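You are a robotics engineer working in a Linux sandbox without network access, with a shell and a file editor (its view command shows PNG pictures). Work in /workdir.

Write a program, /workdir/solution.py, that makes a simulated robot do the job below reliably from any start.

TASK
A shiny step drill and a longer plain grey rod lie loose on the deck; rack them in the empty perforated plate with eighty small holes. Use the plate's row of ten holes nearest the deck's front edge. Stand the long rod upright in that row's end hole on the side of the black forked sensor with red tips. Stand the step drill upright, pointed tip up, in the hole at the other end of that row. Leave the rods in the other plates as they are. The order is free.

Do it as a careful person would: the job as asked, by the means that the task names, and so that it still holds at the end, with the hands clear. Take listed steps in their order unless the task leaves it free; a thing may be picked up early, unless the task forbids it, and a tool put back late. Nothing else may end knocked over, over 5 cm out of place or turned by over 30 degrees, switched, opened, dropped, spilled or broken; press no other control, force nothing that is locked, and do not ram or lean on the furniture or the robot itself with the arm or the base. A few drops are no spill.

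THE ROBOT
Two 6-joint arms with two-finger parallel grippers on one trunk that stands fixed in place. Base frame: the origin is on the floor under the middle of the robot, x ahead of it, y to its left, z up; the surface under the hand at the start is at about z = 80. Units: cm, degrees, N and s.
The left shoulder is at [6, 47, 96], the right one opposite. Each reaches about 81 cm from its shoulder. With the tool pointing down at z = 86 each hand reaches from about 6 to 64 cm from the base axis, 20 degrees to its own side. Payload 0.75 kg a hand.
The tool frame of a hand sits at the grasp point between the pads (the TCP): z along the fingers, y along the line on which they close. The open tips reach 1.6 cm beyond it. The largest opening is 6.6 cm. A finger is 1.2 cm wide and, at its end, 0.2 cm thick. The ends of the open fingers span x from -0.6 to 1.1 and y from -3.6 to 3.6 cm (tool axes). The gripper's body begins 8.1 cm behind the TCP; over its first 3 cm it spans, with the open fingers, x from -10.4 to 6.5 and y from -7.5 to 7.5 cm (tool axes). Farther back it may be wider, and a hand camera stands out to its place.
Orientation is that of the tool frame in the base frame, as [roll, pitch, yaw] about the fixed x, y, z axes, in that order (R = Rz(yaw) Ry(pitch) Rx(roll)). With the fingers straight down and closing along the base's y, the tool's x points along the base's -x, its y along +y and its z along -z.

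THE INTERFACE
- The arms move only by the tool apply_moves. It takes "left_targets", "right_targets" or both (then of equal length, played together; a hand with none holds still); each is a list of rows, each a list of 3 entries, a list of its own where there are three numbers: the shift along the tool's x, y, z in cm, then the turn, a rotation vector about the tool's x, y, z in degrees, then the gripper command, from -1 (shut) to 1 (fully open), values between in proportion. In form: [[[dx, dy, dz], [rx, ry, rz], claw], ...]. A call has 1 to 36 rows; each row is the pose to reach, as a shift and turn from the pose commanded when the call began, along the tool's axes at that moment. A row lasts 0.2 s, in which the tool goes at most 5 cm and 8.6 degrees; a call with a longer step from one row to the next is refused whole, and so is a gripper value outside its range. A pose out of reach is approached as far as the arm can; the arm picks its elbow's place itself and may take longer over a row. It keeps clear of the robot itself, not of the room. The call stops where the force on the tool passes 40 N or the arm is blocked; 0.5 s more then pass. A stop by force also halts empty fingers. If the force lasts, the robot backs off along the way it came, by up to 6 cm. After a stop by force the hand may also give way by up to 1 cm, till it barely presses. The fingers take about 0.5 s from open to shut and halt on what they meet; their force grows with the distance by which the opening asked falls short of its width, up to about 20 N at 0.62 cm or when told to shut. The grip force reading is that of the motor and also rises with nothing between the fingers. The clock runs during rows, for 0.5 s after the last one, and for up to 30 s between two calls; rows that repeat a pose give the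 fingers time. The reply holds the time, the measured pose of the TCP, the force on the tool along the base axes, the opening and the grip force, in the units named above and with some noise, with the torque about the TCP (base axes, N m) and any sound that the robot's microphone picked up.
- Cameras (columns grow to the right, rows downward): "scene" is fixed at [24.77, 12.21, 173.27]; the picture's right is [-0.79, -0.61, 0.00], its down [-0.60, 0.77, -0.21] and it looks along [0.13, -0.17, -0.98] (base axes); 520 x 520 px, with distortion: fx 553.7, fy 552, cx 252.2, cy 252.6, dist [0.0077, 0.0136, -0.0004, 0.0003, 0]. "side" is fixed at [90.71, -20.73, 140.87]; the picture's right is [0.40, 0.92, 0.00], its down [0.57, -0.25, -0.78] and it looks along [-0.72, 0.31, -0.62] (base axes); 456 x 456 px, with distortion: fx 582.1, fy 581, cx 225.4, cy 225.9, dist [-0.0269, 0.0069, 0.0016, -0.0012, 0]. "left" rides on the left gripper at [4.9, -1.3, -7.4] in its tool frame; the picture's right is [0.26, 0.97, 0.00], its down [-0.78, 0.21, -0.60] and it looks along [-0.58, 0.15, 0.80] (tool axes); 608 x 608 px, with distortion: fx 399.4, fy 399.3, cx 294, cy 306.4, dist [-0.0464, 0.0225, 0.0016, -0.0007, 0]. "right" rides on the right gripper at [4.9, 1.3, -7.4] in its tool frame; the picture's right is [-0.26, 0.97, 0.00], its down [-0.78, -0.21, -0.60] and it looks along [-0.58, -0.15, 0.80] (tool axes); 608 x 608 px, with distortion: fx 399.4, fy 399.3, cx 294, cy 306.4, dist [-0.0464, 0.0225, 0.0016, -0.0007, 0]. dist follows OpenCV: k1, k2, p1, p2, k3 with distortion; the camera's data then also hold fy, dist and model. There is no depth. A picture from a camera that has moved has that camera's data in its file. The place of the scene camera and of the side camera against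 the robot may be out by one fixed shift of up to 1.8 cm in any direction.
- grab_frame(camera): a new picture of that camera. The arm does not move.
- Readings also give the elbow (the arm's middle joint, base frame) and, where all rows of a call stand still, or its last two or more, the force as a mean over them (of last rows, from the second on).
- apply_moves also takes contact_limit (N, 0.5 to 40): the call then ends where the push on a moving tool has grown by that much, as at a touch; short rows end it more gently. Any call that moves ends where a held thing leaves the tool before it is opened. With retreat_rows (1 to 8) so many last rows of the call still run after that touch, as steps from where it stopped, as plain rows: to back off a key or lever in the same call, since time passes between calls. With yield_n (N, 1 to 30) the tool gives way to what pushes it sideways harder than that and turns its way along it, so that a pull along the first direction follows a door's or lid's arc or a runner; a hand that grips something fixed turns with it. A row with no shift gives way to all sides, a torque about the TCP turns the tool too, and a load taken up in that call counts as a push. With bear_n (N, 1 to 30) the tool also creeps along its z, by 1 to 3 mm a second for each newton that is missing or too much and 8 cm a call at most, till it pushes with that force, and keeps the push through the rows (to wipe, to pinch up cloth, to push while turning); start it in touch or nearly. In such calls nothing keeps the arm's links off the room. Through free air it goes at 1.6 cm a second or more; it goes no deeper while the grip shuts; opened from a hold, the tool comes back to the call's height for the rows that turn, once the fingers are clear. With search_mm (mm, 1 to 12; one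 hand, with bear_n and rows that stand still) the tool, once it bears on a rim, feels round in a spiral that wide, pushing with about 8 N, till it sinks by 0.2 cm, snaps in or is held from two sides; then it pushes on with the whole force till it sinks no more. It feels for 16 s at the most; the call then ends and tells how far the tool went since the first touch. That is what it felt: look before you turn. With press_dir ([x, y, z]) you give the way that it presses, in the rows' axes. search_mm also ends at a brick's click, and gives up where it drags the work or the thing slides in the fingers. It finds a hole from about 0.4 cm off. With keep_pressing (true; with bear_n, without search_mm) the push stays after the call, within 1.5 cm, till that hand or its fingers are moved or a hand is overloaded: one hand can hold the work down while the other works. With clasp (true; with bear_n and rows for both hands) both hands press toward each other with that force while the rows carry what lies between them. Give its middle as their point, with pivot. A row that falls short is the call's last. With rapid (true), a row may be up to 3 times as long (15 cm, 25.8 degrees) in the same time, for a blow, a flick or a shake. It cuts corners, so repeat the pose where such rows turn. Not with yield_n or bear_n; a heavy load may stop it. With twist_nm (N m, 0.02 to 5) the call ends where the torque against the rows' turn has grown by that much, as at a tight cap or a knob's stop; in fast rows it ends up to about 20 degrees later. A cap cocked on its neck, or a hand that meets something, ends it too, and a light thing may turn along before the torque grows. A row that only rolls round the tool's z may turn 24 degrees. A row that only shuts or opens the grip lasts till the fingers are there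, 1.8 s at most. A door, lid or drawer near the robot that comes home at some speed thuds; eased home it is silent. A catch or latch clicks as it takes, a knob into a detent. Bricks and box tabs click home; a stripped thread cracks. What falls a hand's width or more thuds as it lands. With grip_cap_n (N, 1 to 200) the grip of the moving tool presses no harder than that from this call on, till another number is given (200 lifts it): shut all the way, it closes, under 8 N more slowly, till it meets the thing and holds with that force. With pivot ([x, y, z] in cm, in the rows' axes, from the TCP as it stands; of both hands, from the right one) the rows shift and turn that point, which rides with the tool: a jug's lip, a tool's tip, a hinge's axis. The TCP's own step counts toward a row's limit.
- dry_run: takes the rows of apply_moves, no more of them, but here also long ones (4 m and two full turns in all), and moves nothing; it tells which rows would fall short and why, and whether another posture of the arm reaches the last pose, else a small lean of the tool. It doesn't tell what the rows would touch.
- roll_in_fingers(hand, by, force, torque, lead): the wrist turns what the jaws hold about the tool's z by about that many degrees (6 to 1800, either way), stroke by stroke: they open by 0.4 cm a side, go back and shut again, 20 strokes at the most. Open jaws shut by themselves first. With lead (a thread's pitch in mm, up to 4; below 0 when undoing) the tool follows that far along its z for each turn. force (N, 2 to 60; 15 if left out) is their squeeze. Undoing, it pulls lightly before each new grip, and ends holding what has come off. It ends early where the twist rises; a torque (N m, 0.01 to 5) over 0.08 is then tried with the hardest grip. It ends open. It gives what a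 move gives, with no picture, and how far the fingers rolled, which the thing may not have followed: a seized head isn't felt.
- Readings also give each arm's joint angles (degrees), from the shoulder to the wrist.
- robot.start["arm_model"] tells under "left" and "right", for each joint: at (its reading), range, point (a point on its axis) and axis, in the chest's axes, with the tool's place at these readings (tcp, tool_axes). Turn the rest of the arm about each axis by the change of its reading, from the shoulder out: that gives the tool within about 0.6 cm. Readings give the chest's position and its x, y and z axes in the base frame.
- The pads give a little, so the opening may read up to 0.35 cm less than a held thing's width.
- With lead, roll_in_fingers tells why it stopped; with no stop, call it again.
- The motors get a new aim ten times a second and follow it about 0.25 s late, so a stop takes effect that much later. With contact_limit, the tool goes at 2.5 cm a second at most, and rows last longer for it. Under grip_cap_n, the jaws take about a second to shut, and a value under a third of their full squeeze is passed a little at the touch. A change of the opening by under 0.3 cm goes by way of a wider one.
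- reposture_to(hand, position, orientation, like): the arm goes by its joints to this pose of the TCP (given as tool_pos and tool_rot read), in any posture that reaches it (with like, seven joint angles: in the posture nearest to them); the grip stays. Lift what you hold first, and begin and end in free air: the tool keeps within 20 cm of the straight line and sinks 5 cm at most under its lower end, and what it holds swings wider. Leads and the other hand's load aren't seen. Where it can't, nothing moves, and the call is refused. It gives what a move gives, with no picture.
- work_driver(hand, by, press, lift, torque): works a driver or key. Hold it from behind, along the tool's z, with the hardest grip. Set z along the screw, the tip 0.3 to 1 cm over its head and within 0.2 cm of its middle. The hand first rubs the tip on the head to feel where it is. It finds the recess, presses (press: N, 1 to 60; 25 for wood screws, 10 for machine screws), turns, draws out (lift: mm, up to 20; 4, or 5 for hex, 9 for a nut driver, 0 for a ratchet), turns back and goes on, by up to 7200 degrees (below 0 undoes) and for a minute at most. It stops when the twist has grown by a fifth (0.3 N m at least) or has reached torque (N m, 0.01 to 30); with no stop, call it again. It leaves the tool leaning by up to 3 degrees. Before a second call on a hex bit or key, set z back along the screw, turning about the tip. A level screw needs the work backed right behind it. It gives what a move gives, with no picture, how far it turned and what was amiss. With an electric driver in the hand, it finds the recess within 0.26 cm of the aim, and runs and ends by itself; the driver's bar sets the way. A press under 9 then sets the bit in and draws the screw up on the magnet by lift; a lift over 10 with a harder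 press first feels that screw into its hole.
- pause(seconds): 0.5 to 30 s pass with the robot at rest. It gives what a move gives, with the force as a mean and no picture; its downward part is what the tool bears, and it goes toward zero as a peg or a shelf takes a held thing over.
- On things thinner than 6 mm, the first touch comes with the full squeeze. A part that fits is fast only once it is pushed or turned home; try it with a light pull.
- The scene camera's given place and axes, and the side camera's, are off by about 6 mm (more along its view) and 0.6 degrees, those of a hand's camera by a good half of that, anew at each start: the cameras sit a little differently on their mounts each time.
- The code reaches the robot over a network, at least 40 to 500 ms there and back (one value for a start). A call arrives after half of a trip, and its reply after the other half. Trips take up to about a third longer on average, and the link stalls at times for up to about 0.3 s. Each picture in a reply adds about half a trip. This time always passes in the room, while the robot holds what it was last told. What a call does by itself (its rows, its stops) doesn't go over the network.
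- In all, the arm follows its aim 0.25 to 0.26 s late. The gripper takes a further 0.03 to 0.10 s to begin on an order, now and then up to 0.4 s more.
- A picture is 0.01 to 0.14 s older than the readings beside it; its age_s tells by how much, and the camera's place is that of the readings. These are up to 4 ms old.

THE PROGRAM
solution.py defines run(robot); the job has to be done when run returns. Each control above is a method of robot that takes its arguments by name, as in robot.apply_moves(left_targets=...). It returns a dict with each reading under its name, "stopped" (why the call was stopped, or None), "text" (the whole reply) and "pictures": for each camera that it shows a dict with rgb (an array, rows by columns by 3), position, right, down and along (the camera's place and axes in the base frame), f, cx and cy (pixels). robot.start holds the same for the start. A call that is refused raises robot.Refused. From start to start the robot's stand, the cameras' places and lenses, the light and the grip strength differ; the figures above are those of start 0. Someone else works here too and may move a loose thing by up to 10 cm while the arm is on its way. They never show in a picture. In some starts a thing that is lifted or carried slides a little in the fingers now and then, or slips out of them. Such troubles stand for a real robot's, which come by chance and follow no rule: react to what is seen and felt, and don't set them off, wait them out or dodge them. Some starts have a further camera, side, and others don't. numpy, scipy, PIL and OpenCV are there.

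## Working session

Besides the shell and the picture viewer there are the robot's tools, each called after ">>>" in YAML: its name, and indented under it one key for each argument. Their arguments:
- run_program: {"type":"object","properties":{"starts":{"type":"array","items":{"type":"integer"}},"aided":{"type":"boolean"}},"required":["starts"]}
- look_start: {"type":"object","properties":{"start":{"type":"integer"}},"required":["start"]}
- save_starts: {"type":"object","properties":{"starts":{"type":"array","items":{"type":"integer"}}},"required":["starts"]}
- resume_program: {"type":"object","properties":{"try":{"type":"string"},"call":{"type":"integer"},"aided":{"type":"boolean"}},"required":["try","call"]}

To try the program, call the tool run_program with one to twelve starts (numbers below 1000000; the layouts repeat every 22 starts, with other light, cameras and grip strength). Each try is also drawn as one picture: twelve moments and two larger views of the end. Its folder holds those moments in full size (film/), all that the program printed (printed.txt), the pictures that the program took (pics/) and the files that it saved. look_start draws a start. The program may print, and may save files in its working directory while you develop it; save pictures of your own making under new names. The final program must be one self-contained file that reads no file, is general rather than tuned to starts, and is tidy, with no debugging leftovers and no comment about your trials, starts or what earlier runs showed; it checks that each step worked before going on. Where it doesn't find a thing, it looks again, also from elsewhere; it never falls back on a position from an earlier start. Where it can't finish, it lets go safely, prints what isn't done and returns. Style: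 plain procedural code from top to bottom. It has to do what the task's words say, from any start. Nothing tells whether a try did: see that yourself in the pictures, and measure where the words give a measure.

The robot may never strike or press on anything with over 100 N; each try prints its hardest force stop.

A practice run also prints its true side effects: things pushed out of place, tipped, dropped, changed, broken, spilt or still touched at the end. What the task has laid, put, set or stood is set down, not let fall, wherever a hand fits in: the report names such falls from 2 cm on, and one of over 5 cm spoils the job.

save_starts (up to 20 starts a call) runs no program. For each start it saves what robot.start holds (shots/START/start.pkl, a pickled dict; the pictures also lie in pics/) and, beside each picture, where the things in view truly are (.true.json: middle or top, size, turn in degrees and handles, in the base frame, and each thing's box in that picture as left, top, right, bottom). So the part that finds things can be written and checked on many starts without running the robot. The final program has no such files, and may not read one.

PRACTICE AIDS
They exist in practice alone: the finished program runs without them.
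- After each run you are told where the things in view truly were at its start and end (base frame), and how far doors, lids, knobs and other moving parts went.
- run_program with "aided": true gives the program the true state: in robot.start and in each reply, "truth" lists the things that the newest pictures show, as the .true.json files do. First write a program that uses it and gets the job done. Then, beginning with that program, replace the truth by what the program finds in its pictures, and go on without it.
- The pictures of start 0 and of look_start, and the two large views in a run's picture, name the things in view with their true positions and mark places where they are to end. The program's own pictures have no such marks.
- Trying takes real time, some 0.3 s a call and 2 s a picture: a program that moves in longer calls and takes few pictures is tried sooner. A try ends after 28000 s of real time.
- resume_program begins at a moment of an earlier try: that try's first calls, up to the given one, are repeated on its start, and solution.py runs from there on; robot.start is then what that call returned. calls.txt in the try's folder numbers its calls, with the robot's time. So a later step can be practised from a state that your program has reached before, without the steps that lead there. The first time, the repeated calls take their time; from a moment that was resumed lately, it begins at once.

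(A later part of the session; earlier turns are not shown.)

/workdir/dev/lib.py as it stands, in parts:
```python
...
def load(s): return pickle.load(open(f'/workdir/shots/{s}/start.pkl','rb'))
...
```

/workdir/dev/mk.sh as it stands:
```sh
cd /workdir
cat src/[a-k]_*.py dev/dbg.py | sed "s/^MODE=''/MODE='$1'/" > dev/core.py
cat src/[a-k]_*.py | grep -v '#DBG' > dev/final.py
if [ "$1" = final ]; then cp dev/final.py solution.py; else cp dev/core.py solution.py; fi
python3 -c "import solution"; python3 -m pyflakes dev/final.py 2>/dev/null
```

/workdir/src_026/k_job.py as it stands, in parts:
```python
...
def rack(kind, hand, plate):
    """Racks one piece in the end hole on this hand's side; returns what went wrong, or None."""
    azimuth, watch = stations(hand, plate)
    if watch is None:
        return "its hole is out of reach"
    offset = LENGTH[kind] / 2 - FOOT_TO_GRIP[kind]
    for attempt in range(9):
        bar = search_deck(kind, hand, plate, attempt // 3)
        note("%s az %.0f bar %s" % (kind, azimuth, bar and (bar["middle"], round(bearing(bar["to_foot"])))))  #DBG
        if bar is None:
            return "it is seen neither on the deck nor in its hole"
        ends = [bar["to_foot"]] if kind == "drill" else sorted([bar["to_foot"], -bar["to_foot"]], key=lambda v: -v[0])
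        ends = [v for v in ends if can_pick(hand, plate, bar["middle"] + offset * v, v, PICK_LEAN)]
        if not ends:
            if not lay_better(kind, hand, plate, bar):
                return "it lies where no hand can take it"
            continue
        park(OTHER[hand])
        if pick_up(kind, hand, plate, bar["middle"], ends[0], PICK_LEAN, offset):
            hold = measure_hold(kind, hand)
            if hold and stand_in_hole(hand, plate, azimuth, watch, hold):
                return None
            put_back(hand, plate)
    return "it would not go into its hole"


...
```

>>> run_program:
  starts: [120,121,122,123,124,125]

```text
start 120: the program ran to its end; ended at 260 s after 139 calls; force stops 0; side effects: none; picture: runs/029_start120/film.png
truly, at the start (base frame, cm): long carbide rod middle [30.6, 0.0, 80.5], turned -90.0 degrees; plate D row 1 hole 1 top [56.2, -1.8, 86.5], turned -89.0 degrees; step drill middle [32.4, -18.0, 80.5], turned -90.0 degrees; plate D row 1 hole 10 top [56.4, -17.2, 86.5], turned -89.0 degrees; jaws drawer middle [40.2, 13.5, 68.7], slid to 0.0 (shut 0.0, open 42.0); eighty-hole perforated plate middle [62.4, -9.4, 87.6], turned -89.0 degrees; green start button middle [48.6, -48.5, 85.0], slid to -0.0 (shut 0.0, open 0.4)
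truly, at the end (base frame, cm): long carbide rod middle [56.2, -1.7, 92.4], turned -53.0 degrees; plate D row 1 hole 1 top [56.2, -1.8, 86.5], turned -89.0 degrees; step drill middle [56.4, -17.2, 90.6], turned 64.0 degrees; plate D row 1 hole 10 top [56.4, -17.2, 86.5], turned -89.0 degrees; green start button middle [48.6, -48.5, 85.0], slid to -0.0 (shut 0.0, open 0.4); black stop button middle [48.6, -53.5, 85.0], slid to -0.0 (shut 0.0, open 0.4); blue count clear button middle [48.6, -58.5, 85.0], slid to -0.0 (shut 0.0, open 0.4); console emergency stop middle [46.9, -70.0, 93.5], slid to 0.0 (shut 0.0, open 0.8)
truly, parts that move: jaws drawer slides from 0 (shut) to 420 (open) mm: 0 at the start, 0 to 0 on the way, 0 at the end; green start button slides from 0 (shut) to 4 (open) mm: -0 at the start, -0 to -0 on the way, -0 at the end; console emergency stop slides from 0 (shut) to 8 (open) mm: 0 at the start, 0 to 0 on the way, 0 at the end; black stop button slides from 0 (shut) to 4 (open) mm: -0 at the start, -0 to -0 on the way, -0 at the end; blue count clear button slides from 0 (shut) to 4 (open) mm: -0 at the start, -0 to -0 on the way, -0 at the end
The drill stands in its hole.
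The rod stands in its hole.

start 121: the program ran to its end; ended at 311 s after 200 calls; force stops 0; side effects: none; picture: runs/029_start121/film.png
truly, at the start (base frame, cm): long carbide rod middle [30.6, 5.0, 80.5], turned -90.0 degrees; plate D row 1 hole 1 top [56.2, 3.3, 86.5], turned -89.0 degrees; step drill middle [32.4, -13.0, 80.5], turned -90.0 degrees; plate D row 1 hole 10 top [56.4, -12.2, 86.5], turned -89.0 degrees; eighty-hole perforated plate middle [62.4, -4.4, 87.6], turned -89.0 degrees; jaws drawer middle [40.2, 18.5, 68.7], slid to 0.0 (shut 0.0, open 42.0); thin carbide rod middle [78.6, -12.6, 90.7], turned -117.0 degrees; thin carbide rod middle [78.6, -10.9, 90.7], turned -154.0 degrees; thin carbide rod middle [78.6, -9.2, 90.7], turned 169.0 degrees
truly, at the end (base frame, cm): long carbide rod middle [56.2, 3.2, 92.4], turned -110.0 degrees; plate D row 1 hole 1 top [56.2, 3.2, 86.5], turned -89.0 degrees; step drill middle [56.4, -12.2, 90.6], turned 76.0 degrees; plate D row 1 hole 10 top [56.4, -12.2, 86.5], turned -89.0 degrees; green start button middle [48.6, -43.5, 85.0], slid to -0.0 (shut 0.0, open 0.4); cell light switch middle [48.2, -60.6, 85.2], turned to 90.0 degrees (shut 0.0, open 90.0); jaws drawer middle [40.2, 18.5, 68.7], slid to 0.0 (shut 0.0, open 42.0)
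truly, parts that move: jaws drawer slides from 0 (shut) to 420 (open) mm: 0 at the start, 0 to 0 on the way, 0 at the end; green start button slides from 0 (shut) to 4 (open) mm: -0 at the start, -0 to -0 on the way, -0 at the end; black stop button slides from 0 (shut) to 4 (open) mm: -0 at the start, -0 to -0 on the way, -0 at the end; console emergency stop slides from 0 (shut) to 8 (open) mm: 0 at the start, 0 to 0 on the way, 0 at the end; cell light switch turns from 0 (shut) to 90 (open) degrees: 90 at the start, 90 to 90 on the way, 90 at the end; collets drawer slides from 0 (shut) to 420 (open) mm: 0 at the start, 0 to 0 on the way, 0 at the end; narrow cupboard door turns from 0 (shut) to 100 (open) degrees: 0 at the start, 0 to 0 on the way, 0 at the end; blanks drawer slides from 0 (shut) to 420 (open) mm: 0 at the start, 0 to 0 on the way, 0 at the end
The drill stands in its hole.
The rod stands in its hole.

start 122: the program ran to its end; ended at 208 s after 138 calls; force stops 0; side effects: none; picture: runs/029_start122/film.png
truly, at the start (base frame, cm): long carbide rod middle [30.6, 10.0, 80.5], turned -90.0 degrees; plate D row 1 hole 1 top [56.2, 8.3, 86.5], turned -89.0 degrees; step drill middle [32.4, -8.0, 80.5], turned -90.0 degrees; plate D row 1 hole 10 top [56.4, -7.2, 86.5], turned -89.0 degrees; eighty-hole perforated plate middle [62.4, 0.6, 87.6], turned -89.0 degrees; jaws drawer middle [40.2, 23.5, 68.7], slid to 0.0 (shut 0.0, open 42.0); green start button middle [48.6, -38.5, 85.0], slid to -0.0 (shut 0.0, open 0.4); black stop button middle [48.6, -43.5, 85.0], slid to -0.0 (shut 0.0, open 0.4); blue count clear button middle [48.6, -48.5, 85.0], slid to -0.0 (shut 0.0, open 0.4)
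truly, at the end (base frame, cm): long carbide rod middle [56.2, 8.2, 92.4], turned 76.0 degrees; plate D row 1 hole 1 top [56.2, 8.3, 86.5], turned -89.0 degrees; step drill middle [56.4, -7.2, 90.6], turned -2.0 degrees; plate D row 1 hole 10 top [56.4, -7.2, 86.5], turned -89.0 degrees; green start button middle [48.6, -38.5, 85.0], slid to -0.0 (shut 0.0, open 0.4); black stop button middle [48.6, -43.5, 85.0], slid to -0.0 (shut 0.0, open 0.4); cell light switch middle [48.2, -55.6, 85.2], turned to 90.0 degrees (shut 0.0, open 90.0); jaws drawer middle [40.2, 23.5, 68.7], slid to 0.0 (shut 0.0, open 42.0); main switch middle [48.2, -63.1, 85.2], turned to 90.0 degrees (shut 0.0, open 90.0)
truly, parts that move: jaws drawer slides from 0 (shut) to 420 (open) mm: 0 at the start, 0 to 0 on the way, 0 at the end; green start button slides from 0 (shut) to 4 (open) mm: -0 at the start, -0 to -0 on the way, -0 at the end; black stop button slides from 0 (shut) to 4 (open) mm: -0 at the start, -0 to -0 on the way, -0 at the end; blue count clear button slides from 0 (shut) to 4 (open) mm: -0 at the start, -0 to -0 on the way, -0 at the end; cell light switch turns from 0 (shut) to 90 (open) degrees: 90 at the start, 90 to 90 on the way, 90 at the end; main switch turns from 0 (shut) to 90 (open) degrees: 90 at the start, 90 to 90 on the way, 90 at the end; narrow cupboard door turns from 0 (shut) to 100 (open) degrees: 0 at the start, 0 to 0 on the way, 0 at the end; collets drawer slides from 0 (shut) to 420 (open) mm: 0 at the start, 0 to 0 on the way, 0 at the end
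The drill stands in its hole.
The rod stands in its hole.

start 123: the program ran to its end; ended at 305 s after 205 calls; force stops 0; side effects: none; picture: runs/029_start123/film.png
truly, at the start (base frame, cm): long carbide rod middle [30.6, 0.0, 80.5], turned -90.0 degrees; plate D row 1 hole 1 top [56.2, -1.7, 86.5], turned -89.0 degrees; step drill middle [32.4, -18.0, 80.5], turned -90.0 degrees; plate D row 1 hole 10 top [56.4, -17.2, 86.5], turned -89.0 degrees; jaws drawer middle [40.2, 13.5, 68.7], slid to 0.0 (shut 0.0, open 42.0); green start button middle [48.6, -48.5, 85.0], slid to -0.0 (shut 0.0, open 0.4)
truly, at the end (base frame, cm): long carbide rod middle [56.1, -1.7, 92.4], turned -29.0 degrees; plate D row 1 hole 1 top [56.2, -1.7, 86.5], turned -89.0 degrees; step drill middle [56.4, -17.2, 90.6], turned 61.0 degrees; plate D row 1 hole 10 top [56.4, -17.2, 86.5], turned -89.0 degrees; black stop button middle [48.6, -53.5, 85.0], slid to -0.0 (shut 0.0, open 0.4); blue count clear button middle [48.6, -58.5, 85.0], slid to -0.0 (shut 0.0, open 0.4); cell light switch middle [48.2, -65.6, 85.2], turned to 90.0 degrees (shut 0.0, open 90.0)
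truly, parts that move: jaws drawer slides from 0 (shut) to 420 (open) mm: 0 at the start, 0 to 0 on the way, 0 at the end; green start button slides from 0 (shut) to 4 (open) mm: -0 at the start, -0 to -0 on the way, -0 at the end; black stop button slides from 0 (shut) to 4 (open) mm: -0 at the start, -0 to -0 on the way, -0 at the end; blue count clear button slides from 0 (shut) to 4 (open) mm: -0 at the start, -0 to -0 on the way, -0 at the end; console emergency stop slides from 0 (shut) to 8 (open) mm: 0 at the start, 0 to 0 on the way, 0 at the end; cell light switch turns from 0 (shut) to 90 (open) degrees: 90 at the start, 90 to 90 on the way, 90 at the end; collets drawer slides from 0 (shut) to 420 (open) mm: 0 at the start, 0 to 0 on the way, 0 at the end; narrow cupboard door turns from 0 (shut) to 100 (open) degrees: 0 at the start, 0 to 0 on the way, 0 at the end
The drill stands in its hole.
The rod stands in its hole.

start 124: the program ran to its end; ended at 178 s after 133 calls; force stops 0; side effects: none; picture: runs/029_start124/film.png
truly, at the start (base frame, cm): long carbide rod middle [30.6, 5.0, 80.5], turned -90.0 degrees; plate D row 1 hole 1 top [56.2, 3.2, 86.5], turned -89.0 degrees; step drill middle [32.4, -13.0, 80.5], turned -90.0 degrees; plate D row 1 hole 10 top [56.4, -12.2, 86.5], turned -89.0 degrees; eighty-hole perforated plate middle [62.4, -4.4, 87.6], turned -89.0 degrees; jaws drawer middle [40.2, 18.5, 68.7], slid to 0.0 (shut 0.0, open 42.0); thin carbide rod middle [78.6, -12.6, 90.7], turned -117.0 degrees
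truly, at the end (base frame, cm): long carbide rod middle [56.1, 3.3, 92.4], turned 39.0 degrees; plate D row 1 hole 1 top [56.2, 3.3, 86.5], turned -89.0 degrees; step drill middle [56.3, -12.2, 90.6], turned 53.0 degrees; plate D row 1 hole 10 top [56.4, -12.2, 86.5], turned -89.0 degrees; cell light switch middle [48.1, -60.6, 85.2], turned to 90.0 degrees (shut 0.0, open 90.0); jaws drawer middle [40.2, 18.5, 68.7], slid to 0.0 (shut 0.0, open 42.0)
truly, parts that move: jaws drawer slides from 0 (shut) to 420 (open) mm: 0 at the start, 0 to 0 on the way, 0 at the end; console emergency stop slides from 0 (shut) to 8 (open) mm: 0 at the start, 0 to 0 on the way, 0 at the end; collets drawer slides from 0 (shut) to 420 (open) mm: 0 at the start, 0 to 0 on the way, 0 at the end; narrow cupboard door turns from 0 (shut) to 100 (open) degrees: 0 at the start, 0 to 0 on the way, 0 at the end; cell light switch turns from 0 (shut) to 90 (open) degrees: 90 at the start, 90 to 90 on the way, 90 at the end
The drill stands in its hole.
The rod stands in its hole.

start 125: the program ran to its end; ended at 172 s after 128 calls; force stops 0; side effects: none; picture: runs/029_start125/film.png
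truly, at the start (base frame, cm): long carbide rod middle [30.6, 10.0, 80.5], turned -90.0 degrees; plate D row 1 hole 1 top [56.2, 8.2, 86.5], turned -89.0 degrees; step drill middle [32.4, -8.0, 80.5], turned -90.0 degrees; plate D row 1 hole 10 top [56.4, -7.2, 86.5], turned -89.0 degrees; eighty-hole perforated plate middle [62.4, 0.6, 87.6], turned -89.0 degrees; green start button middle [48.6, -38.5, 85.0], slid to -0.0 (shut 0.0, open 0.4); jaws drawer middle [40.2, 23.5, 68.7], slid to 0.0 (shut 0.0, open 42.0); black stop button middle [48.6, -43.5, 85.0], slid to -0.0 (shut 0.0, open 0.4); blue count clear button middle [48.6, -48.5, 85.0], slid to -0.0 (shut 0.0, open 0.4)
truly, at the end (base frame, cm): long carbide rod middle [56.1, 8.3, 92.4], turned 80.0 degrees; plate D row 1 hole 1 top [56.2, 8.2, 86.5], turned -89.0 degrees; step drill middle [56.3, -7.2, 90.6], turned 73.0 degrees; plate D row 1 hole 10 top [56.4, -7.2, 86.5], turned -89.0 degrees; green start button middle [48.6, -38.5, 85.0], slid to -0.0 (shut 0.0, open 0.4); black stop button middle [48.6, -43.5, 85.0], slid to -0.0 (shut 0.0, open 0.4); blue count clear button middle [48.6, -48.5, 85.0], slid to -0.0 (shut 0.0, open 0.4); cell light switch middle [48.1, -55.6, 85.2], turned to 90.0 degrees (shut 0.0, open 90.0); jaws drawer middle [40.2, 23.5, 68.7], slid to 0.0 (shut 0.0, open 42.0)
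truly, parts that move: green start button slides from 0 (shut) to 4 (open) mm: -0 at the start, -0 to -0 on the way, -0 at the end; jaws drawer slides from 0 (shut) to 420 (open) mm: 0 at the start, 0 to 0 on the way, 0 at the end; black stop button slides from 0 (shut) to 4 (open) mm: -0 at the start, -0 to -0 on the way, -0 at the end; blue count clear button slides from 0 (shut) to 4 (open) mm: -0 at the start, -0 to -0 on the way, -0 at the end; console emergency stop slides from 0 (shut) to 8 (open) mm: 0 at the start, 0 to 0 on the way, 0 at the end; collets drawer slides from 0 (shut) to 420 (open) mm: 0 at the start, 0 to 0 on the way, 0 at the end; narrow cupboard door turns from 0 (shut) to 100 (open) degrees: 0 at the start, 0 to 0 on the way, 0 at the end; blanks drawer slides from 0 (shut) to 420 (open) mm: 0 at the start, 0 to 0 on the way, 0 at the end
The drill stands in its hole.
The rod stands in its hole.
```

```bash
cd /workdir && python3 dev/brief.py 029 | cut -c1-300; grep -h survey runs/029_*/notes.txt | awk '{printf "%s %s | ",$4,$5}'; echo; python3 dev/t54.py 029; for s in 121 123; do grep ' foot \|az\|survey' runs/029_start$s/notes.txt | sed 's/ free.*clear/ c/; s/ n[0-9N].*elbow/ e/' | cut -c1-90 | awk '{printf "%s\n",$0}' | sed -n 1,60p | cut -d' ' -f1-14 > /tmp/$s.txt; done; paste /tmp/121.txt /tmp/123.txt | expand -t 75 | cut -c1-150
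```

```text
120 | drill az-21 t-0.28 hold4.6 n10/u0 d2.45 [.91.] | rod az-15 t-0.29 STOP stopped in@78 EMPTY-lifted@78 | rod az-15 t-0.31 hold5.0 n10/u0 d2.42 [.89.72] T248.2
121 | drill az-21 t-0.55 hold4.8 n10/u0 d2.50 [.861.] | rod az-11 t-0.86 STOP stopped in@79 EMPTY-lifted@79 | rod az-11 t-0.94 EMPTY-lifted@93 | rod az-11 t-0.92 EMPTY-lifted@106 | rod az-11 t-0.97 STOP stopped in@119 EMPTY-lifted@119 | rod az-11 t-0.87 hold5.2 n13/u0 d2.36 [.8.77] T301.2
122 | drill az-12 nolook nolook | drill az-12 t-0.51 hold4.8 n11/u0 d2.49 [.871.] | rod az-11 t-0.03 hold5.0 n10/u1 d2.51 [.81.72] T196.2
123 | drill az-21 t-0.10 hold5.0 n9/u0 d2.38 [.891.] | rod az-19 nolook | rod az-19 lay better right@79 t-0.27 t0.43 | rod az-19 t0.35 STOP stopped in@113 EMPTY-lifted@113 | rod az-19 t0.29 STOP stopped in@134 EMPTY-lifted@134 | rod az-19 t0.34 hold4.6 n11/u0 d2.56 [.91.86] T294.5
124 | drill az-21 t0.20 hold4.4 n12/u0 d2.46 [.581.] | rod az-11 t-0.71 hold5.3 n10/u0 d2.53 [.8.87] T168.3
125 | drill az-18 t0.37 hold4.5 n11/u0 d2.51 [.751.] | rod az-11 t0.04 hold4.6 n9/u0 d2.45 [.8.8] T161.6
n56 m7.7 | n57 m6.6 | n49 m6.6 | n58 m6.8 | n60 m6.8 | n56 m6.9 | n58 m6.9 | n57 m6.7 | n48 m4.5 | n60 m6.5 | n47 m5.2 | n57 m6.6 | 
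drill True 6 pushes [0 4 2] before [-0.1  -0.05  0.51] at [-0.02 -0.06 -0.15] [0.05 0.06 0.14] drift sd [0.06 0.05]
    2 [-0.13 -0.04  0.5 ] [ 0.07 -0.04  0.02] 029_start121
    2 [-0.09 -0.1   0.41] [ 0.01 -0.17  0.04] 029_start124
rod True 6 pushes [1 4 1] before [-0.1   0.05  0.52] at [-0.03  0.08 -0.19] [0.03 0.04 0.15] drift sd [0.01 0.06]
    2 [-0.11  0.04  0.41] [-0.02  0.16 -0.01] 029_start121
  9  18.9 drill az -21 bar (([ 32.36, -14.77, 81.48]), 3)                   10  20.4 drill az -21 bar (([ 31.01, -16.74, 80.92]), 1)
 25  48.5 survey n49 m6.6 [ 4.84 0.35 -1.62 -0.33 1.81 -0.26]               26  47.8 survey n58 m6.9 [-1.93 -1.05 -0.73 0.29 -1.57 -0.66] |
 31  57.6 foot [-5.49 1.9 4.01] lean [ 4.1 -6.7] c 0.91                     32  56.6 foot [-3.75 -1.47 3.66] lean [1.6 0.6] c 0.72 end
 34  61.9 foot [-0.03 0.19 2.51] lean [ 3.2 -0.7] c 0.61                    35  60.3 foot [-0.26 0.07 2.49] lean [ 5.3 -0.6] c 0.72
 37  65.9 foot [-0.11 0.05 0.76] lean [ 4.3 -0.1] c 0.85                    38  63.8 foot [-0.06 -0.01 0.56] lean [ 3.6 -0.3] c 0.89
 40  70.0 foot [-0.13 -0.04 0.5 ] lean [ 4.5 -0.1] c                        41  66.0 foot [-0.05 -0.07 -0.32] lean [ 3.8 -0.2] c 0.92
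 43  72.3 foot [ 0.07 -0.04 0.02] lean [ 4.9 -0.3] c                        44  68.1 foot [-0.05 -0.04 -0.75] lean [ 3.8 -0.3] c 0.90
 46  74.8 foot [ 0.07 -0.05 0.04] lean [ 6. -0.1] c                         47  70.2 foot [-0.03 -0.02 -1.15] lean [ 3.9 -0.4] c 0.93
 49  77.4 foot [-0.04 -0.04 -0.96] lean [5.9 0.3] c 0.92 end                50  72.3 foot [-0.06 -0.02 -1.69] lean [ 3.8 -0.2] c 0.92
 52  80.1 foot [-0.03 -0.03 -1.25] lean [5.3 0.1] c 0.90 end                53  74.3 foot [-0.05 -0.02 -2.03] lean [ 3.2 -0.5] c 0.87
 55  82.8 foot [-0.12 -0.01 -1.97] lean [ 4.7 -0.6] c 0.90                  56  76.4 foot [-0.06 0.02 -2.38] lean [ 2.6 -0.6] c 0.88
 58  85.4 foot [-0.07 -0.01 -2.5 ] lean [ 1.4 -0.6] c                       68 100.2 rod az -19 bar (([32.06, -1.44, 81.45]), 2)
 70 110.4 rod az -11 bar (([28.96, 4.07, 81.07]), -175)                     79 110.3 rod az -19 bar (([31.57, -8.9 , 81.32]), 7)
 83 131.4 rod az -11 bar (([29. , 4.96, 81.18]), -175)                     104 163.4 rod az -19 bar (([34.63, -4.34, 81.69]), 10)
 96 152.2 rod az -11 bar (([28.88, 5.88, 81.19]), -175)                    125 196.1 rod az -19 bar (([35.1 , -3.93, 80.81]), 8)
109 173.3 rod az -11 bar (([29.6 , 7.16, 81.83]), -173)                    146 228.1 rod az -19 bar (([34.66, -3.21, 80.68]), 7)
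134 217.1 rod az -11 bar (([29.27, 5.15, 81.55]), 7)                       161 255.3 survey n57 m6.7 [ 1.45 3.84 -0.2 0.21 0.04 -0.5 ] |
150 246.6 survey n58 m6.8 [ 4.61 -2.55 -2.55 0.62 0.93 -0.17] | [43.23,    166 262.0 foot [-5.39 0.74 1.87] lean [17.1 -0.5] c 0.86 end 0.00 2.70
156 255.4 foot [-4.98 1.16 2.2 ] lean [ 5.1 -6.9] c 0.82 end               169 265.6 foot [0.43 0.21 5.33] lean [1.7 1.5] c 0.58 end 0.00 2.72
159 259.4 foot [-0.16 -0.29 4.65] lean [2.4 0.9] c 0.65 end 0.00 2.39      172 269.1 foot [-0.14 0.02 2.36] lean [ 3.7 -0.7] c 0.70 end 0.00
162 263.4 foot [-0.17 -0.04 0.38] lean [4.4 0.5] c 0.86 end -0.02 1.41     175 272.5 foot [-0.04 0.18 0.68] lean [ 4.4 -0.4] c 0.75 end 0.00
165 267.3 foot [-0.05 -0.08 0.75] lean [4.2 0.5] c 0.80 end 0.00 1.44      178 276.0 foot [-0.1 0.02 0.56] lean [ 4.4 -0.3] c 0.79 end 0.00
168 271.1 foot [0.06 0.05 0.76] lean [2.2 0.1] c 0.81 end 0.00 1.17        181 278.0 foot [-0.02 0.09 -0.26] lean [ 3.9 -0.1] c 0.74 end 0.00
171 275.1 foot [-0.19 -0.01 0.6 ] lean [ 6.3 -0. ] c 0.86                  184 280.0 foot [-0.02 0.11 -0.81] lean [ 4.1 -0.3] c 0.82 end 0.00
174 279.0 foot [-0.11 0.04 0.41] lean [4.7 0.2] c 0.81 end 0.00 1.38       187 282.0 foot [-0.05 0.11 -1.14] lean [4.2 0.1] c 0.77 end 0.00 1.21
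177 281.3 foot [-0.02 0.16 -0.01] lean [4.7 0.1] c 0.82 end 0.00 1.40      190 284.1 foot [-0.08 0.12 -1.43] lean [3.5 0.5] c 0.83 end 0.00 1.15
180 284.0 foot [ 0.02 0.14 -0.03] lean [4.7 0. ] c 0.78 end                193 286.1 foot [-0. 0.13 -1.78] lean [-0. 0.] c 0.78 end 0.00 1.16
183 286.4 foot [-0.03 0.05 -1.13] lean [ 6.2 -0.7] c 0.75 end 0.00         196 288.1 foot [-0.01 0.12 -2.56] lean [-0.4 -0.2] c 0.83 end -0.02 1.19
186 289.1 foot [-0.09 0.01 -1.36] lean [ 6.7 -0.5] c 0.71 end 0.00         
189 291.8 foot [ 0.09 0.05 -2.25] lean [-0.3 -0.4] c 0.88 end -0.02        
192 294.0 foot [ 0.1 0.01 -2.36] lean [-0.5 -0.2] c 0.86 end 0.00          
```

```bash
cd /workdir && cat > dev/t59.py <<'E'
import glob,pickle,numpy as np,re,sys
for d in sorted(glob.glob('runs/%s_*'%sys.argv[1])):
    L=pickle.load(open(d+'/log.pkl','rb')); o=[]
    for i,(n,k,r) in enumerate(L):
        if n!='apply_moves': continue
        h='left' if 'left_targets' in k else 'right'; p=L[i-1][2]
        if k[h+'_targets'][0][2]==-1 and np.linalg.norm(k[h+'_targets'][-1][0])>0.05 and p[h+'_finger_gap']>0.5:
            lift=p[h+'_tool_pos'][2]<84
            if r[h+'_finger_gap']<0.5: o.append('%s:OUT%s dz%.1f row%s/%d g%.2f f%.0f'%(h[0],'' if lift else '-carry@%d'%(i+1),r[h+'_tool_pos'][2]-p[h+'_tool_pos'][2],(re.search(r'row (\d+)',r['stopped'] or '') or [0,'-'])[1],len(k[h+'_targets']),p[h+'_finger_gap'],p[h+'_grip_force']))
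            elif lift: o.append('%s:ok g%.2f f%.0f'%(h[0],p[h+'_finger_gap'],p[h+'_grip_force']))
    if any('OUT' in x for x in o): print(d[5:],' | '.join(o))
    else: print(d[5:],'f',[x.split('f')[-1] for x in o],end='; ') if 0 else None
E
python3 dev/t59.py '02[2-9]'; sed -n '/^ *28[0-9]/,/^ *30[0-9]/p' runs/028_start112/notes.txt | cut -c1-150 | head -12
```

```text
280 447.3 pick look 11 (([31.61, 8.9 , 80.27]), 1, 'L11.7 f0.9')
283 451.1 pick look 4 (([32.26, 8.82, 80.66]), 0, 'L11.9 f0.9')
286 458.7 touch -0.28 | [32.51, 8.61, 81.23] F[-1 4 1] gap 3.62 q[ 67 30 104 -44 42 -81]
287 460.6 shut | [32.51, 8.62, 81.23] F[0 1 0] gap 1.04 q[ 67 30 104 -43 42 -81]
288 463.6 lifted | [32.35, 9.03, 90.53] F[ -1 3 -11] gap 1.04 q[ 67 19 99 -34 55 -95]
289 463.6 hold [ 4.76 -0.22 3.95] [-0.85 0.01 -0.52] free 5.38 clear 0.99 end -0.06 1.24
290 467.8 STOP stopped in row 14 (left hand): the held thing left the tool; the commanded pose is now the measured one | [33.91, 8.33, 93.79] F[-3 5 -
295 478.5 rod az -11 bar (([39.97, -0.02, 78.99]), -153)
297 481.6 pick look 11 (([40.18, -0.47, 80.21]), 29, 'L11.6 f1.0')
299 483.8 pick look 4 (([40.64, -0.23, 80.25]), -155, 'L11.6 f1.2')
303 491.4 touch 1.35 | [40.95, -0.16, 82.46] F[-3 6 0] gap 3.6 q[ 63 57 48 -31 76 -83]Traceback (most recent call last):
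  File "/workdir/dev/t59.py", line 7, in <module>
    if k[h+'_targets'][0][2]==-1 and np.linalg.norm(k[h+'_targets'][-1][0])>0.05 and p[h+'_finger_gap']>0.5:
                                                                                     ~^^^^^^^^^^^^^^^^^
KeyError: 'right_finger_gap'
```

```bash
cd /workdir && sed -i "s/p=L\[i-1\]\[2\]/p=next((x[2] for x in L[:i][::-1] if x[0]=='apply_moves'),r)/" dev/t59.py && python3 dev/t59.py '0[12]*' 2>&1 | cut -c1-260
```

```text
012_start1 r:ok g0.97 f31 | r:ok g0.97 f32 | r:ok g1.01 f32 | r:ok g1.01 f32 | r:ok g1.01 f32 | r:OUT dz7.1 row9/11 g1.01 f32 | r:ok g1.01 f32 | r:ok g0.97 f32 | r:ok g1.01 f32 | l:ok g1.01 f31
013_start1 r:ok g1.01 f32 | l:ok g0.99 f32 | l:OUT-carry@114 dz2.7 row8/18 g1.01 f32 | l:OUT dz9.3 row11/11 g0.99 f32 | l:ok g0.99 f32 | l:OUT-carry@176 dz-0.1 row4/8 g0.97 f32
014_start1 l:ok g1.01 f32 | l:OUT dz9.2 row-/11 g1.13 f0
Traceback (most recent call last):
  File "/workdir/dev/t59.py", line 3, in <module>
    L=pickle.load(open(d+'/log.pkl','rb')); o=[]
                  ~~~~^^^^^^^^^^^^^^^^^^^
FileNotFoundError: [Errno 2] No such file or directory: 'runs/015_start1/log.pkl'
```

```bash
cd /workdir && sed -i "s#glob.glob('runs/%s_\*'%sys.argv\[1\])#[f[:-8] for f in glob.glob('runs/%s_*/log.pkl'%sys.argv[1])]#" dev/t59.py && python3 dev/t59.py '0[12]*' 2>&1 | tail -n +4 | cut -c1-230; sed -n '170,178p' runs/013_start1/calls.txt | tr '\n' ' '; python3 - <<'E'
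import pickle
L=pickle.load(open('/workdir/runs/013_start1/log.pkl','rb'))
for i in (110,111,112,113,168,169,170,171,172,173,174,175,176):
    n,k,r=L[i]; print(i+1,n,r.get('clock'),r.get('left_tool_pos'),r.get('left_tool_rot'),r.get('left_finger_gap'),(r.get('stopped') or '')[:70])
E
```

```text
016_start1 l:ok g1.04 f16 | l:ok g1.06 f15 | l:ok g1.06 f16 | l:OUT dz9.5 row11/11 g1.04 f17 | l:OUT dz9.5 row11/11 g1.06 f17 | l:ok g1.03 f15 | l:OUT dz8.0 row11/11 g1.06 f14 | l:ok g1.06 f14 | l:OUT-carry@193 dz-3.7 row6/8 g1.06
017_start7 r:OUT dz7.3 row9/11 g1.02 f23 | r:ok g1.02 f23 | l:ok g1.02 f23
018_start17 r:OUT dz8.5 row11/11 g0.95 f32 | r:ok g1.01 f32 | l:ok g0.99 f32
021_start19 r:OUT dz9.9 row-/11 g1.02 f33 | r:ok g1.02 f33
021_start21 r:OUT dz7.8 row10/11 g1.00 f32 | r:ok g0.97 f33 | l:ok g1.00 f32
022_start102 r:ok g0.99 f33 | l:OUT dz6.5 row10/11 g1.03 f33 | l:OUT dz8.2 row11/11 g1.01 f33 | l:ok g1.03 f32
024_start11 r:ok g0.99 f32 | l:ok g1.02 f33 | r:ok g1.02 f33 | l:OUT dz9.3 row11/11 g1.02 f33 | l:ok g1.02 f33 | l:ok g1.02 f33 | l:ok g1.02 f33 | l:ok g0.99 f33 | l:OUT dz7.0 row9/11 g1.02 f33
025_start110 r:OUT dz8.3 row10/11 g0.97 f33 | r:ok g0.99 f33 | l:ok g0.99 f33
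025_start114 r:OUT dz8.9 row11/11 g0.99 f33 | r:ok g0.96 f33 | l:OUT dz9.5 row-/11 g0.99 f33 | l:ok g1.04 f33
025_start119 r:OUT dz9.8 row-/11 g1.01 f33 | r:ok g0.97 f33 | r:OUT dz9.5 row-/11 g1.01 f32 | r:OUT dz8.5 row11/11 g1.01 f33 | r:ok g1.01 f34 | l:ok g1.01 f33
026_start110 r:OUT dz7.4 row10/11 g0.97 f33 | r:OUT dz8.4 row10/11 g0.99 f33 | r:ok g0.99 f33 | l:ok g1.03 f33
027_start112 r:ok g1.01 f28 | l:OUT dz7.3 row9/11 g1.04 f27 | l:ok g1.04 f27
028_start112 r:OUT dz7.7 row10/11 g1.01 f27 | r:ok g0.97 f27 | l:OUT dz6.6 row9/11 g1.01 f27 | l:OUT dz9.7 row11/11 g1.01 f26 | l:ok g1.04 f27 | l:OUT-carry@290 dz3.3 row14/18 g1.04 f27 | l:ok g1.01 f27
029_start120 r:ok g0.98 f24 | l:OUT dz6.8 row9/11 g1.01 f24 | l:ok g1.04 f24
029_start121 r:ok g1.01 f29 | l:OUT dz8.3 row11/11 g1.04 f29 | l:OUT dz8.3 row-/11 g1.04 f29 | l:OUT dz8.4 row-/11 g1.04 f29 | l:OUT dz9.4 row11/11 g1.04 f29 | l:ok g1.04 f29
029_start123 r:ok g0.97 f33 | r:ok g1.01 f33 | l:OUT dz8.3 row11/11 g1.01 f33 | l:OUT dz7.1 row10/11 g1.01 f33 | l:ok g1.01 f33
170 276.5 s apply_moves 171 276.7 s grab_frame 172 277.1 s grab_frame 173 279.0 s apply_moves 174 279.2 s grab_frame 175 279.6 s grab_frame 176 281.4 s apply_moves 177 283.2 s apply_moves 178 286.1 s apply_moves 111 apply_moves 173.7 [29.85, 0.55, 81.22] [179.6, -29.9, 0.6] 0.99 
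112 apply_moves 176.6 [29.66, 0.9, 90.31] [-178.0, -29.2, -0.4] 1.01 
113 grab_frame None None None None 
114 apply_moves 179.2 [32.02, 0.63, 93.05] [156.9, -28.1, 39.9] 0.0 stopped in row 8 (left hand): the held thing left the tool; the comman
169 grab_frame None None None None 
170 apply_moves 276.5 [55.5, -1.04, 95.62] [-176.6, 52.6, 171.5] 0.97 
171 grab_frame None None None None 
172 grab_frame None None None None 
173 apply_moves 279.0 [55.7, -0.96, 95.45] [-176.6, 53.2, 171.6] 0.97 
174 grab_frame None None None None 
175 grab_frame None None None None 
176 apply_moves 281.4 [55.5, -0.76, 95.37] [-177.5, 51.7, 171.0] 0.0 stopped in row 4 (left hand): the held thing left the tool; the comman
177 apply_moves 283.2 [55.59, -0.75, 95.49] [-177.4, 52.3, 171.2] 4.0 
```

```bash
cd /workdir && sed -n '3,14p' runs/029_start122/notes.txt | cut -c1-110; sed -n '/rod az/,/hold/p' runs/029_start123/notes.txt | cut -c1-110 | head -24;  sed -n '3,10p' runs/027_start113/notes.txt | cut -c1-110
```

```text
  4   8.5 closer left (([-0.13, 0.22, -0.57]), 78, np.float64(6.0))
  8  19.1 drill az -12 bar (([32.44, -9.8 , 81.11]), 0)
 10  21.4 pick look 11 (([32.86, -9.41, 81.19]), 1, 'L8.4 f7.5')
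 12  23.5 pick look 4 None
 15  26.6 pick look 11 None
 19  31.1 drill az -12 bar (([ 28.17, -18.05, 80.93]), -11)
 21  33.7 pick look 11 (([ 28.74, -17.66, 81.32]), -12, 'L8.5 f8.0')
 23  35.8 pick look 4 (([ 28.96, -17.26, 81.53]), -12, 'L8.8 f9.7')
 26  42.7 touch -0.51 | [27.59, -16.83, 81.87] F[0 2 1] gap 3.63 q[ 70 19 122 -46 44 -63]
 27  44.5 shut | [27.59, -16.86, 81.88] F[0 0 0] gap 0.99 q[ 70 19 122 -46 44 -63]
 28  47.4 lifted | [27.46, -17.28, 91.86] F[ 0 -2 -11] gap 0.99 q[ 70 6 117 -35 60 -80]
 29  47.4 hold [ 4.5 -0.14 3.25] [-0.87 0.01 -0.5 ] free 4.80 clear 1.00 end 0.02 0.74
 68 100.2 rod az -19 bar (([32.06, -1.44, 81.45]), 2)
 70 102.3 pick look 11 (([31.14, -1.51, 81.01]), 0, 'L12.1 f1.2')
 72 104.2 pick look 4 (([29.94, -4.15, 80.9 ]), 2, 'L12.1 f1.0')
 74 105.6 pick look 4 None
 77 108.5 pick look 11 (([30.43, -8.98, 81.21]), 6, 'L12.2 f1.1')
 79 110.3 rod az -19 bar (([31.57, -8.9 , 81.32]), 7)
 79 110.3 lay better right 18 1 10
 85 124.3 pick look 11 (([28.89, -6.63, 81.35]), 5, 'L12.3 f1.0')
 87 126.1 pick look 4 (([28.8 , -6.86, 81.09]), 5, 'L12.3 f1.1')
 90 132.7 touch -0.27 | [28.26, -6.71, 81.81] F[-1 -4 2] gap 3.59 q[ 68 28 101 -23 45 -101]
 91 134.3 shut | [28.26, -6.68, 81.82] F[1 2 2] gap 1.01 q[ 68 28 101 -23 45 -101]
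 92 137.1 lifted | [28.19, -7.01, 91.05] F[ 1 0 -12] gap 1.01 q[ 68 20 94 -19 60 -108]
 96 146.5 touch 0.43 | [31.44, -2.47, 81.96] F[ 1 1 -1] gap 1.01 q[ 66 35 89 -21 47 -111]
104 163.4 rod az -19 bar (([34.63, -4.34, 81.69]), 10)
106 165.5 pick look 11 (([33.76, -4.39, 81. ]), 11, 'L12.1 f1.0')
108 167.2 pick look 4 (([33.12, -4.32, 80.91]), 9, 'L12.1 f0.9')
111 173.4 touch 0.35 | [33.31, -4.28, 82.11] F[-4 12 0] gap 3.59 q[ 72 52 58 -32 68 -87]
112 175.0 shut | [33.26, -4.29, 82.14] F[-6 20 0] gap 1.01 q[ 72 52 58 -32 68 -87]
113 177.7 STOP stopped in row 11 (left hand): the held thing left the tool; the commanded pose is now the meas
113 177.7 lifted | [33.21, -4.04, 90.49] F[ 3 -10 5] gap 0.0 q[ 72 47 51 -30 80 -94]
125 196.1 rod az -19 bar (([35.1 , -3.93, 80.81]), 8)
127 198.1 pick look 11 (([34.21, -3.98, 80.9 ]), 7, 'L12.0 f1.0')
129 199.7 pick look 4 (([33.53, -4.03, 80.96]), 6, 'L12.2 f1.1')
132 205.9 touch 0.29 | [33.69, -4.17, 82.1] F[-4 11 -1] gap 3.59 q[ 71 51 60 -33 65 -90]
  4   8.3 closer left (([ 0.78, -0.95, 0.06]), 76, np.float64(5.0))
  8  18.2 drill az -12 bar (([32.16, -8.27, 79.95]), 4)
 10  20.2 pick look 11 (([32.08, -7.96, 80.03]), 4, 'L8.0 f7.4')
 12  22.0 pick look 4 None
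 15  24.6 pick look 11 (([26.64, -2.8 , 79.14]), -16, 'L7.6 f7.0')
 18  27.8 pick look 11 (([27.11, -2.48, 80.17]), -16, 'L8.0 f10.6')
 20  29.1 pick look 6 (([27.16, -2.43, 80.14]), -16, 'L8.0 f10.6')
 23  35.6 touch 0.56 | [25.61, -1.9, 81.55] F[-2 -1 1] gap 3.67 q[ 78 40 84 -34 63 -68]
```

View /workdir/runs/029_start123/film.png

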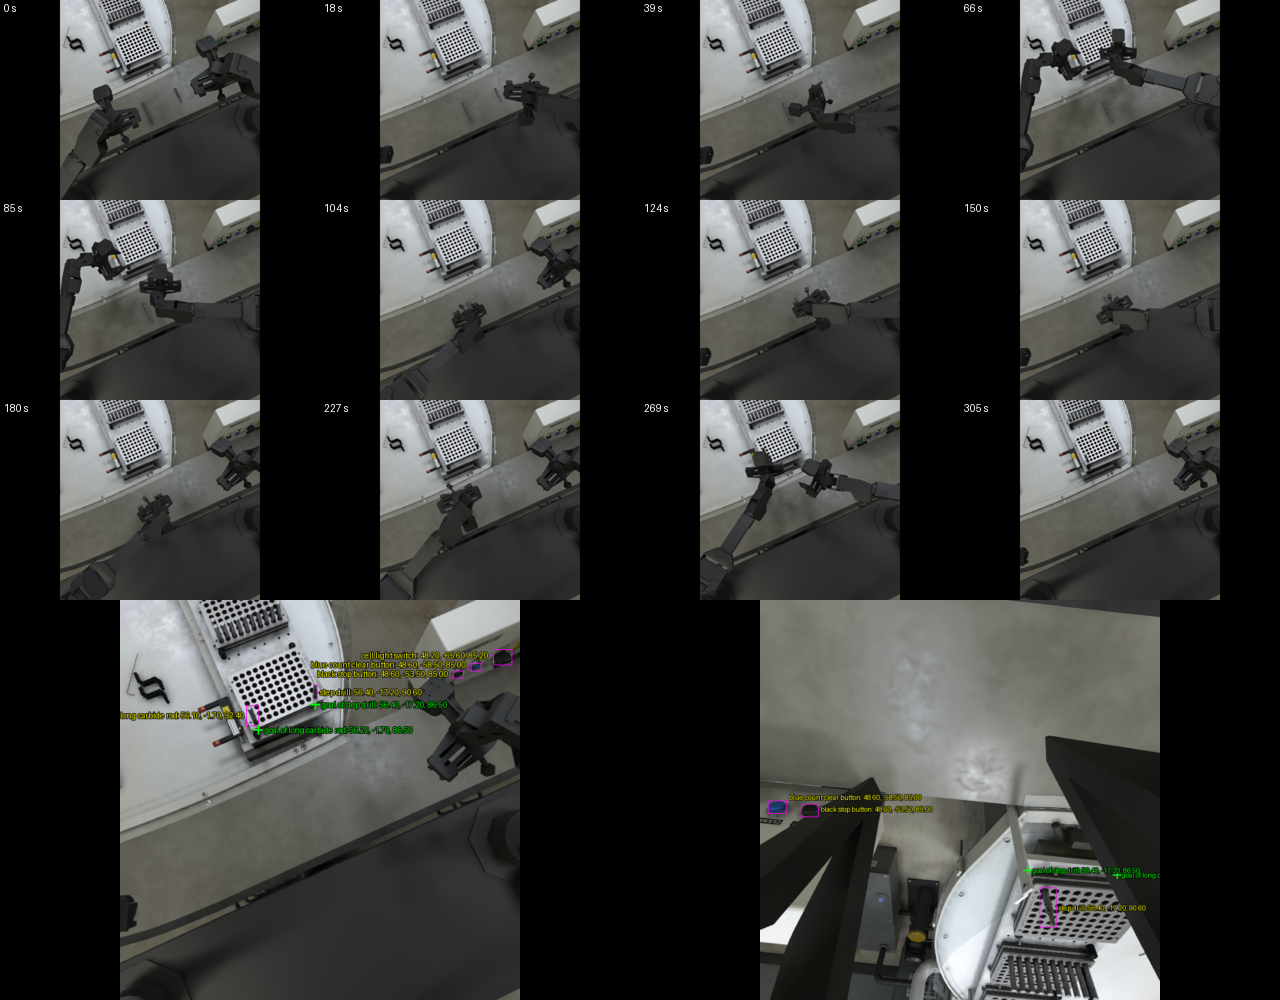

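```bash
cd /workdir && sed -i 's/for attempt in range(9):/for attempt in range(15):/; s/attempt \/\/ 3)/attempt \/\/ 4)/' src/k_job.py && sh dev/mk.sh
```

```text
(no output)
```

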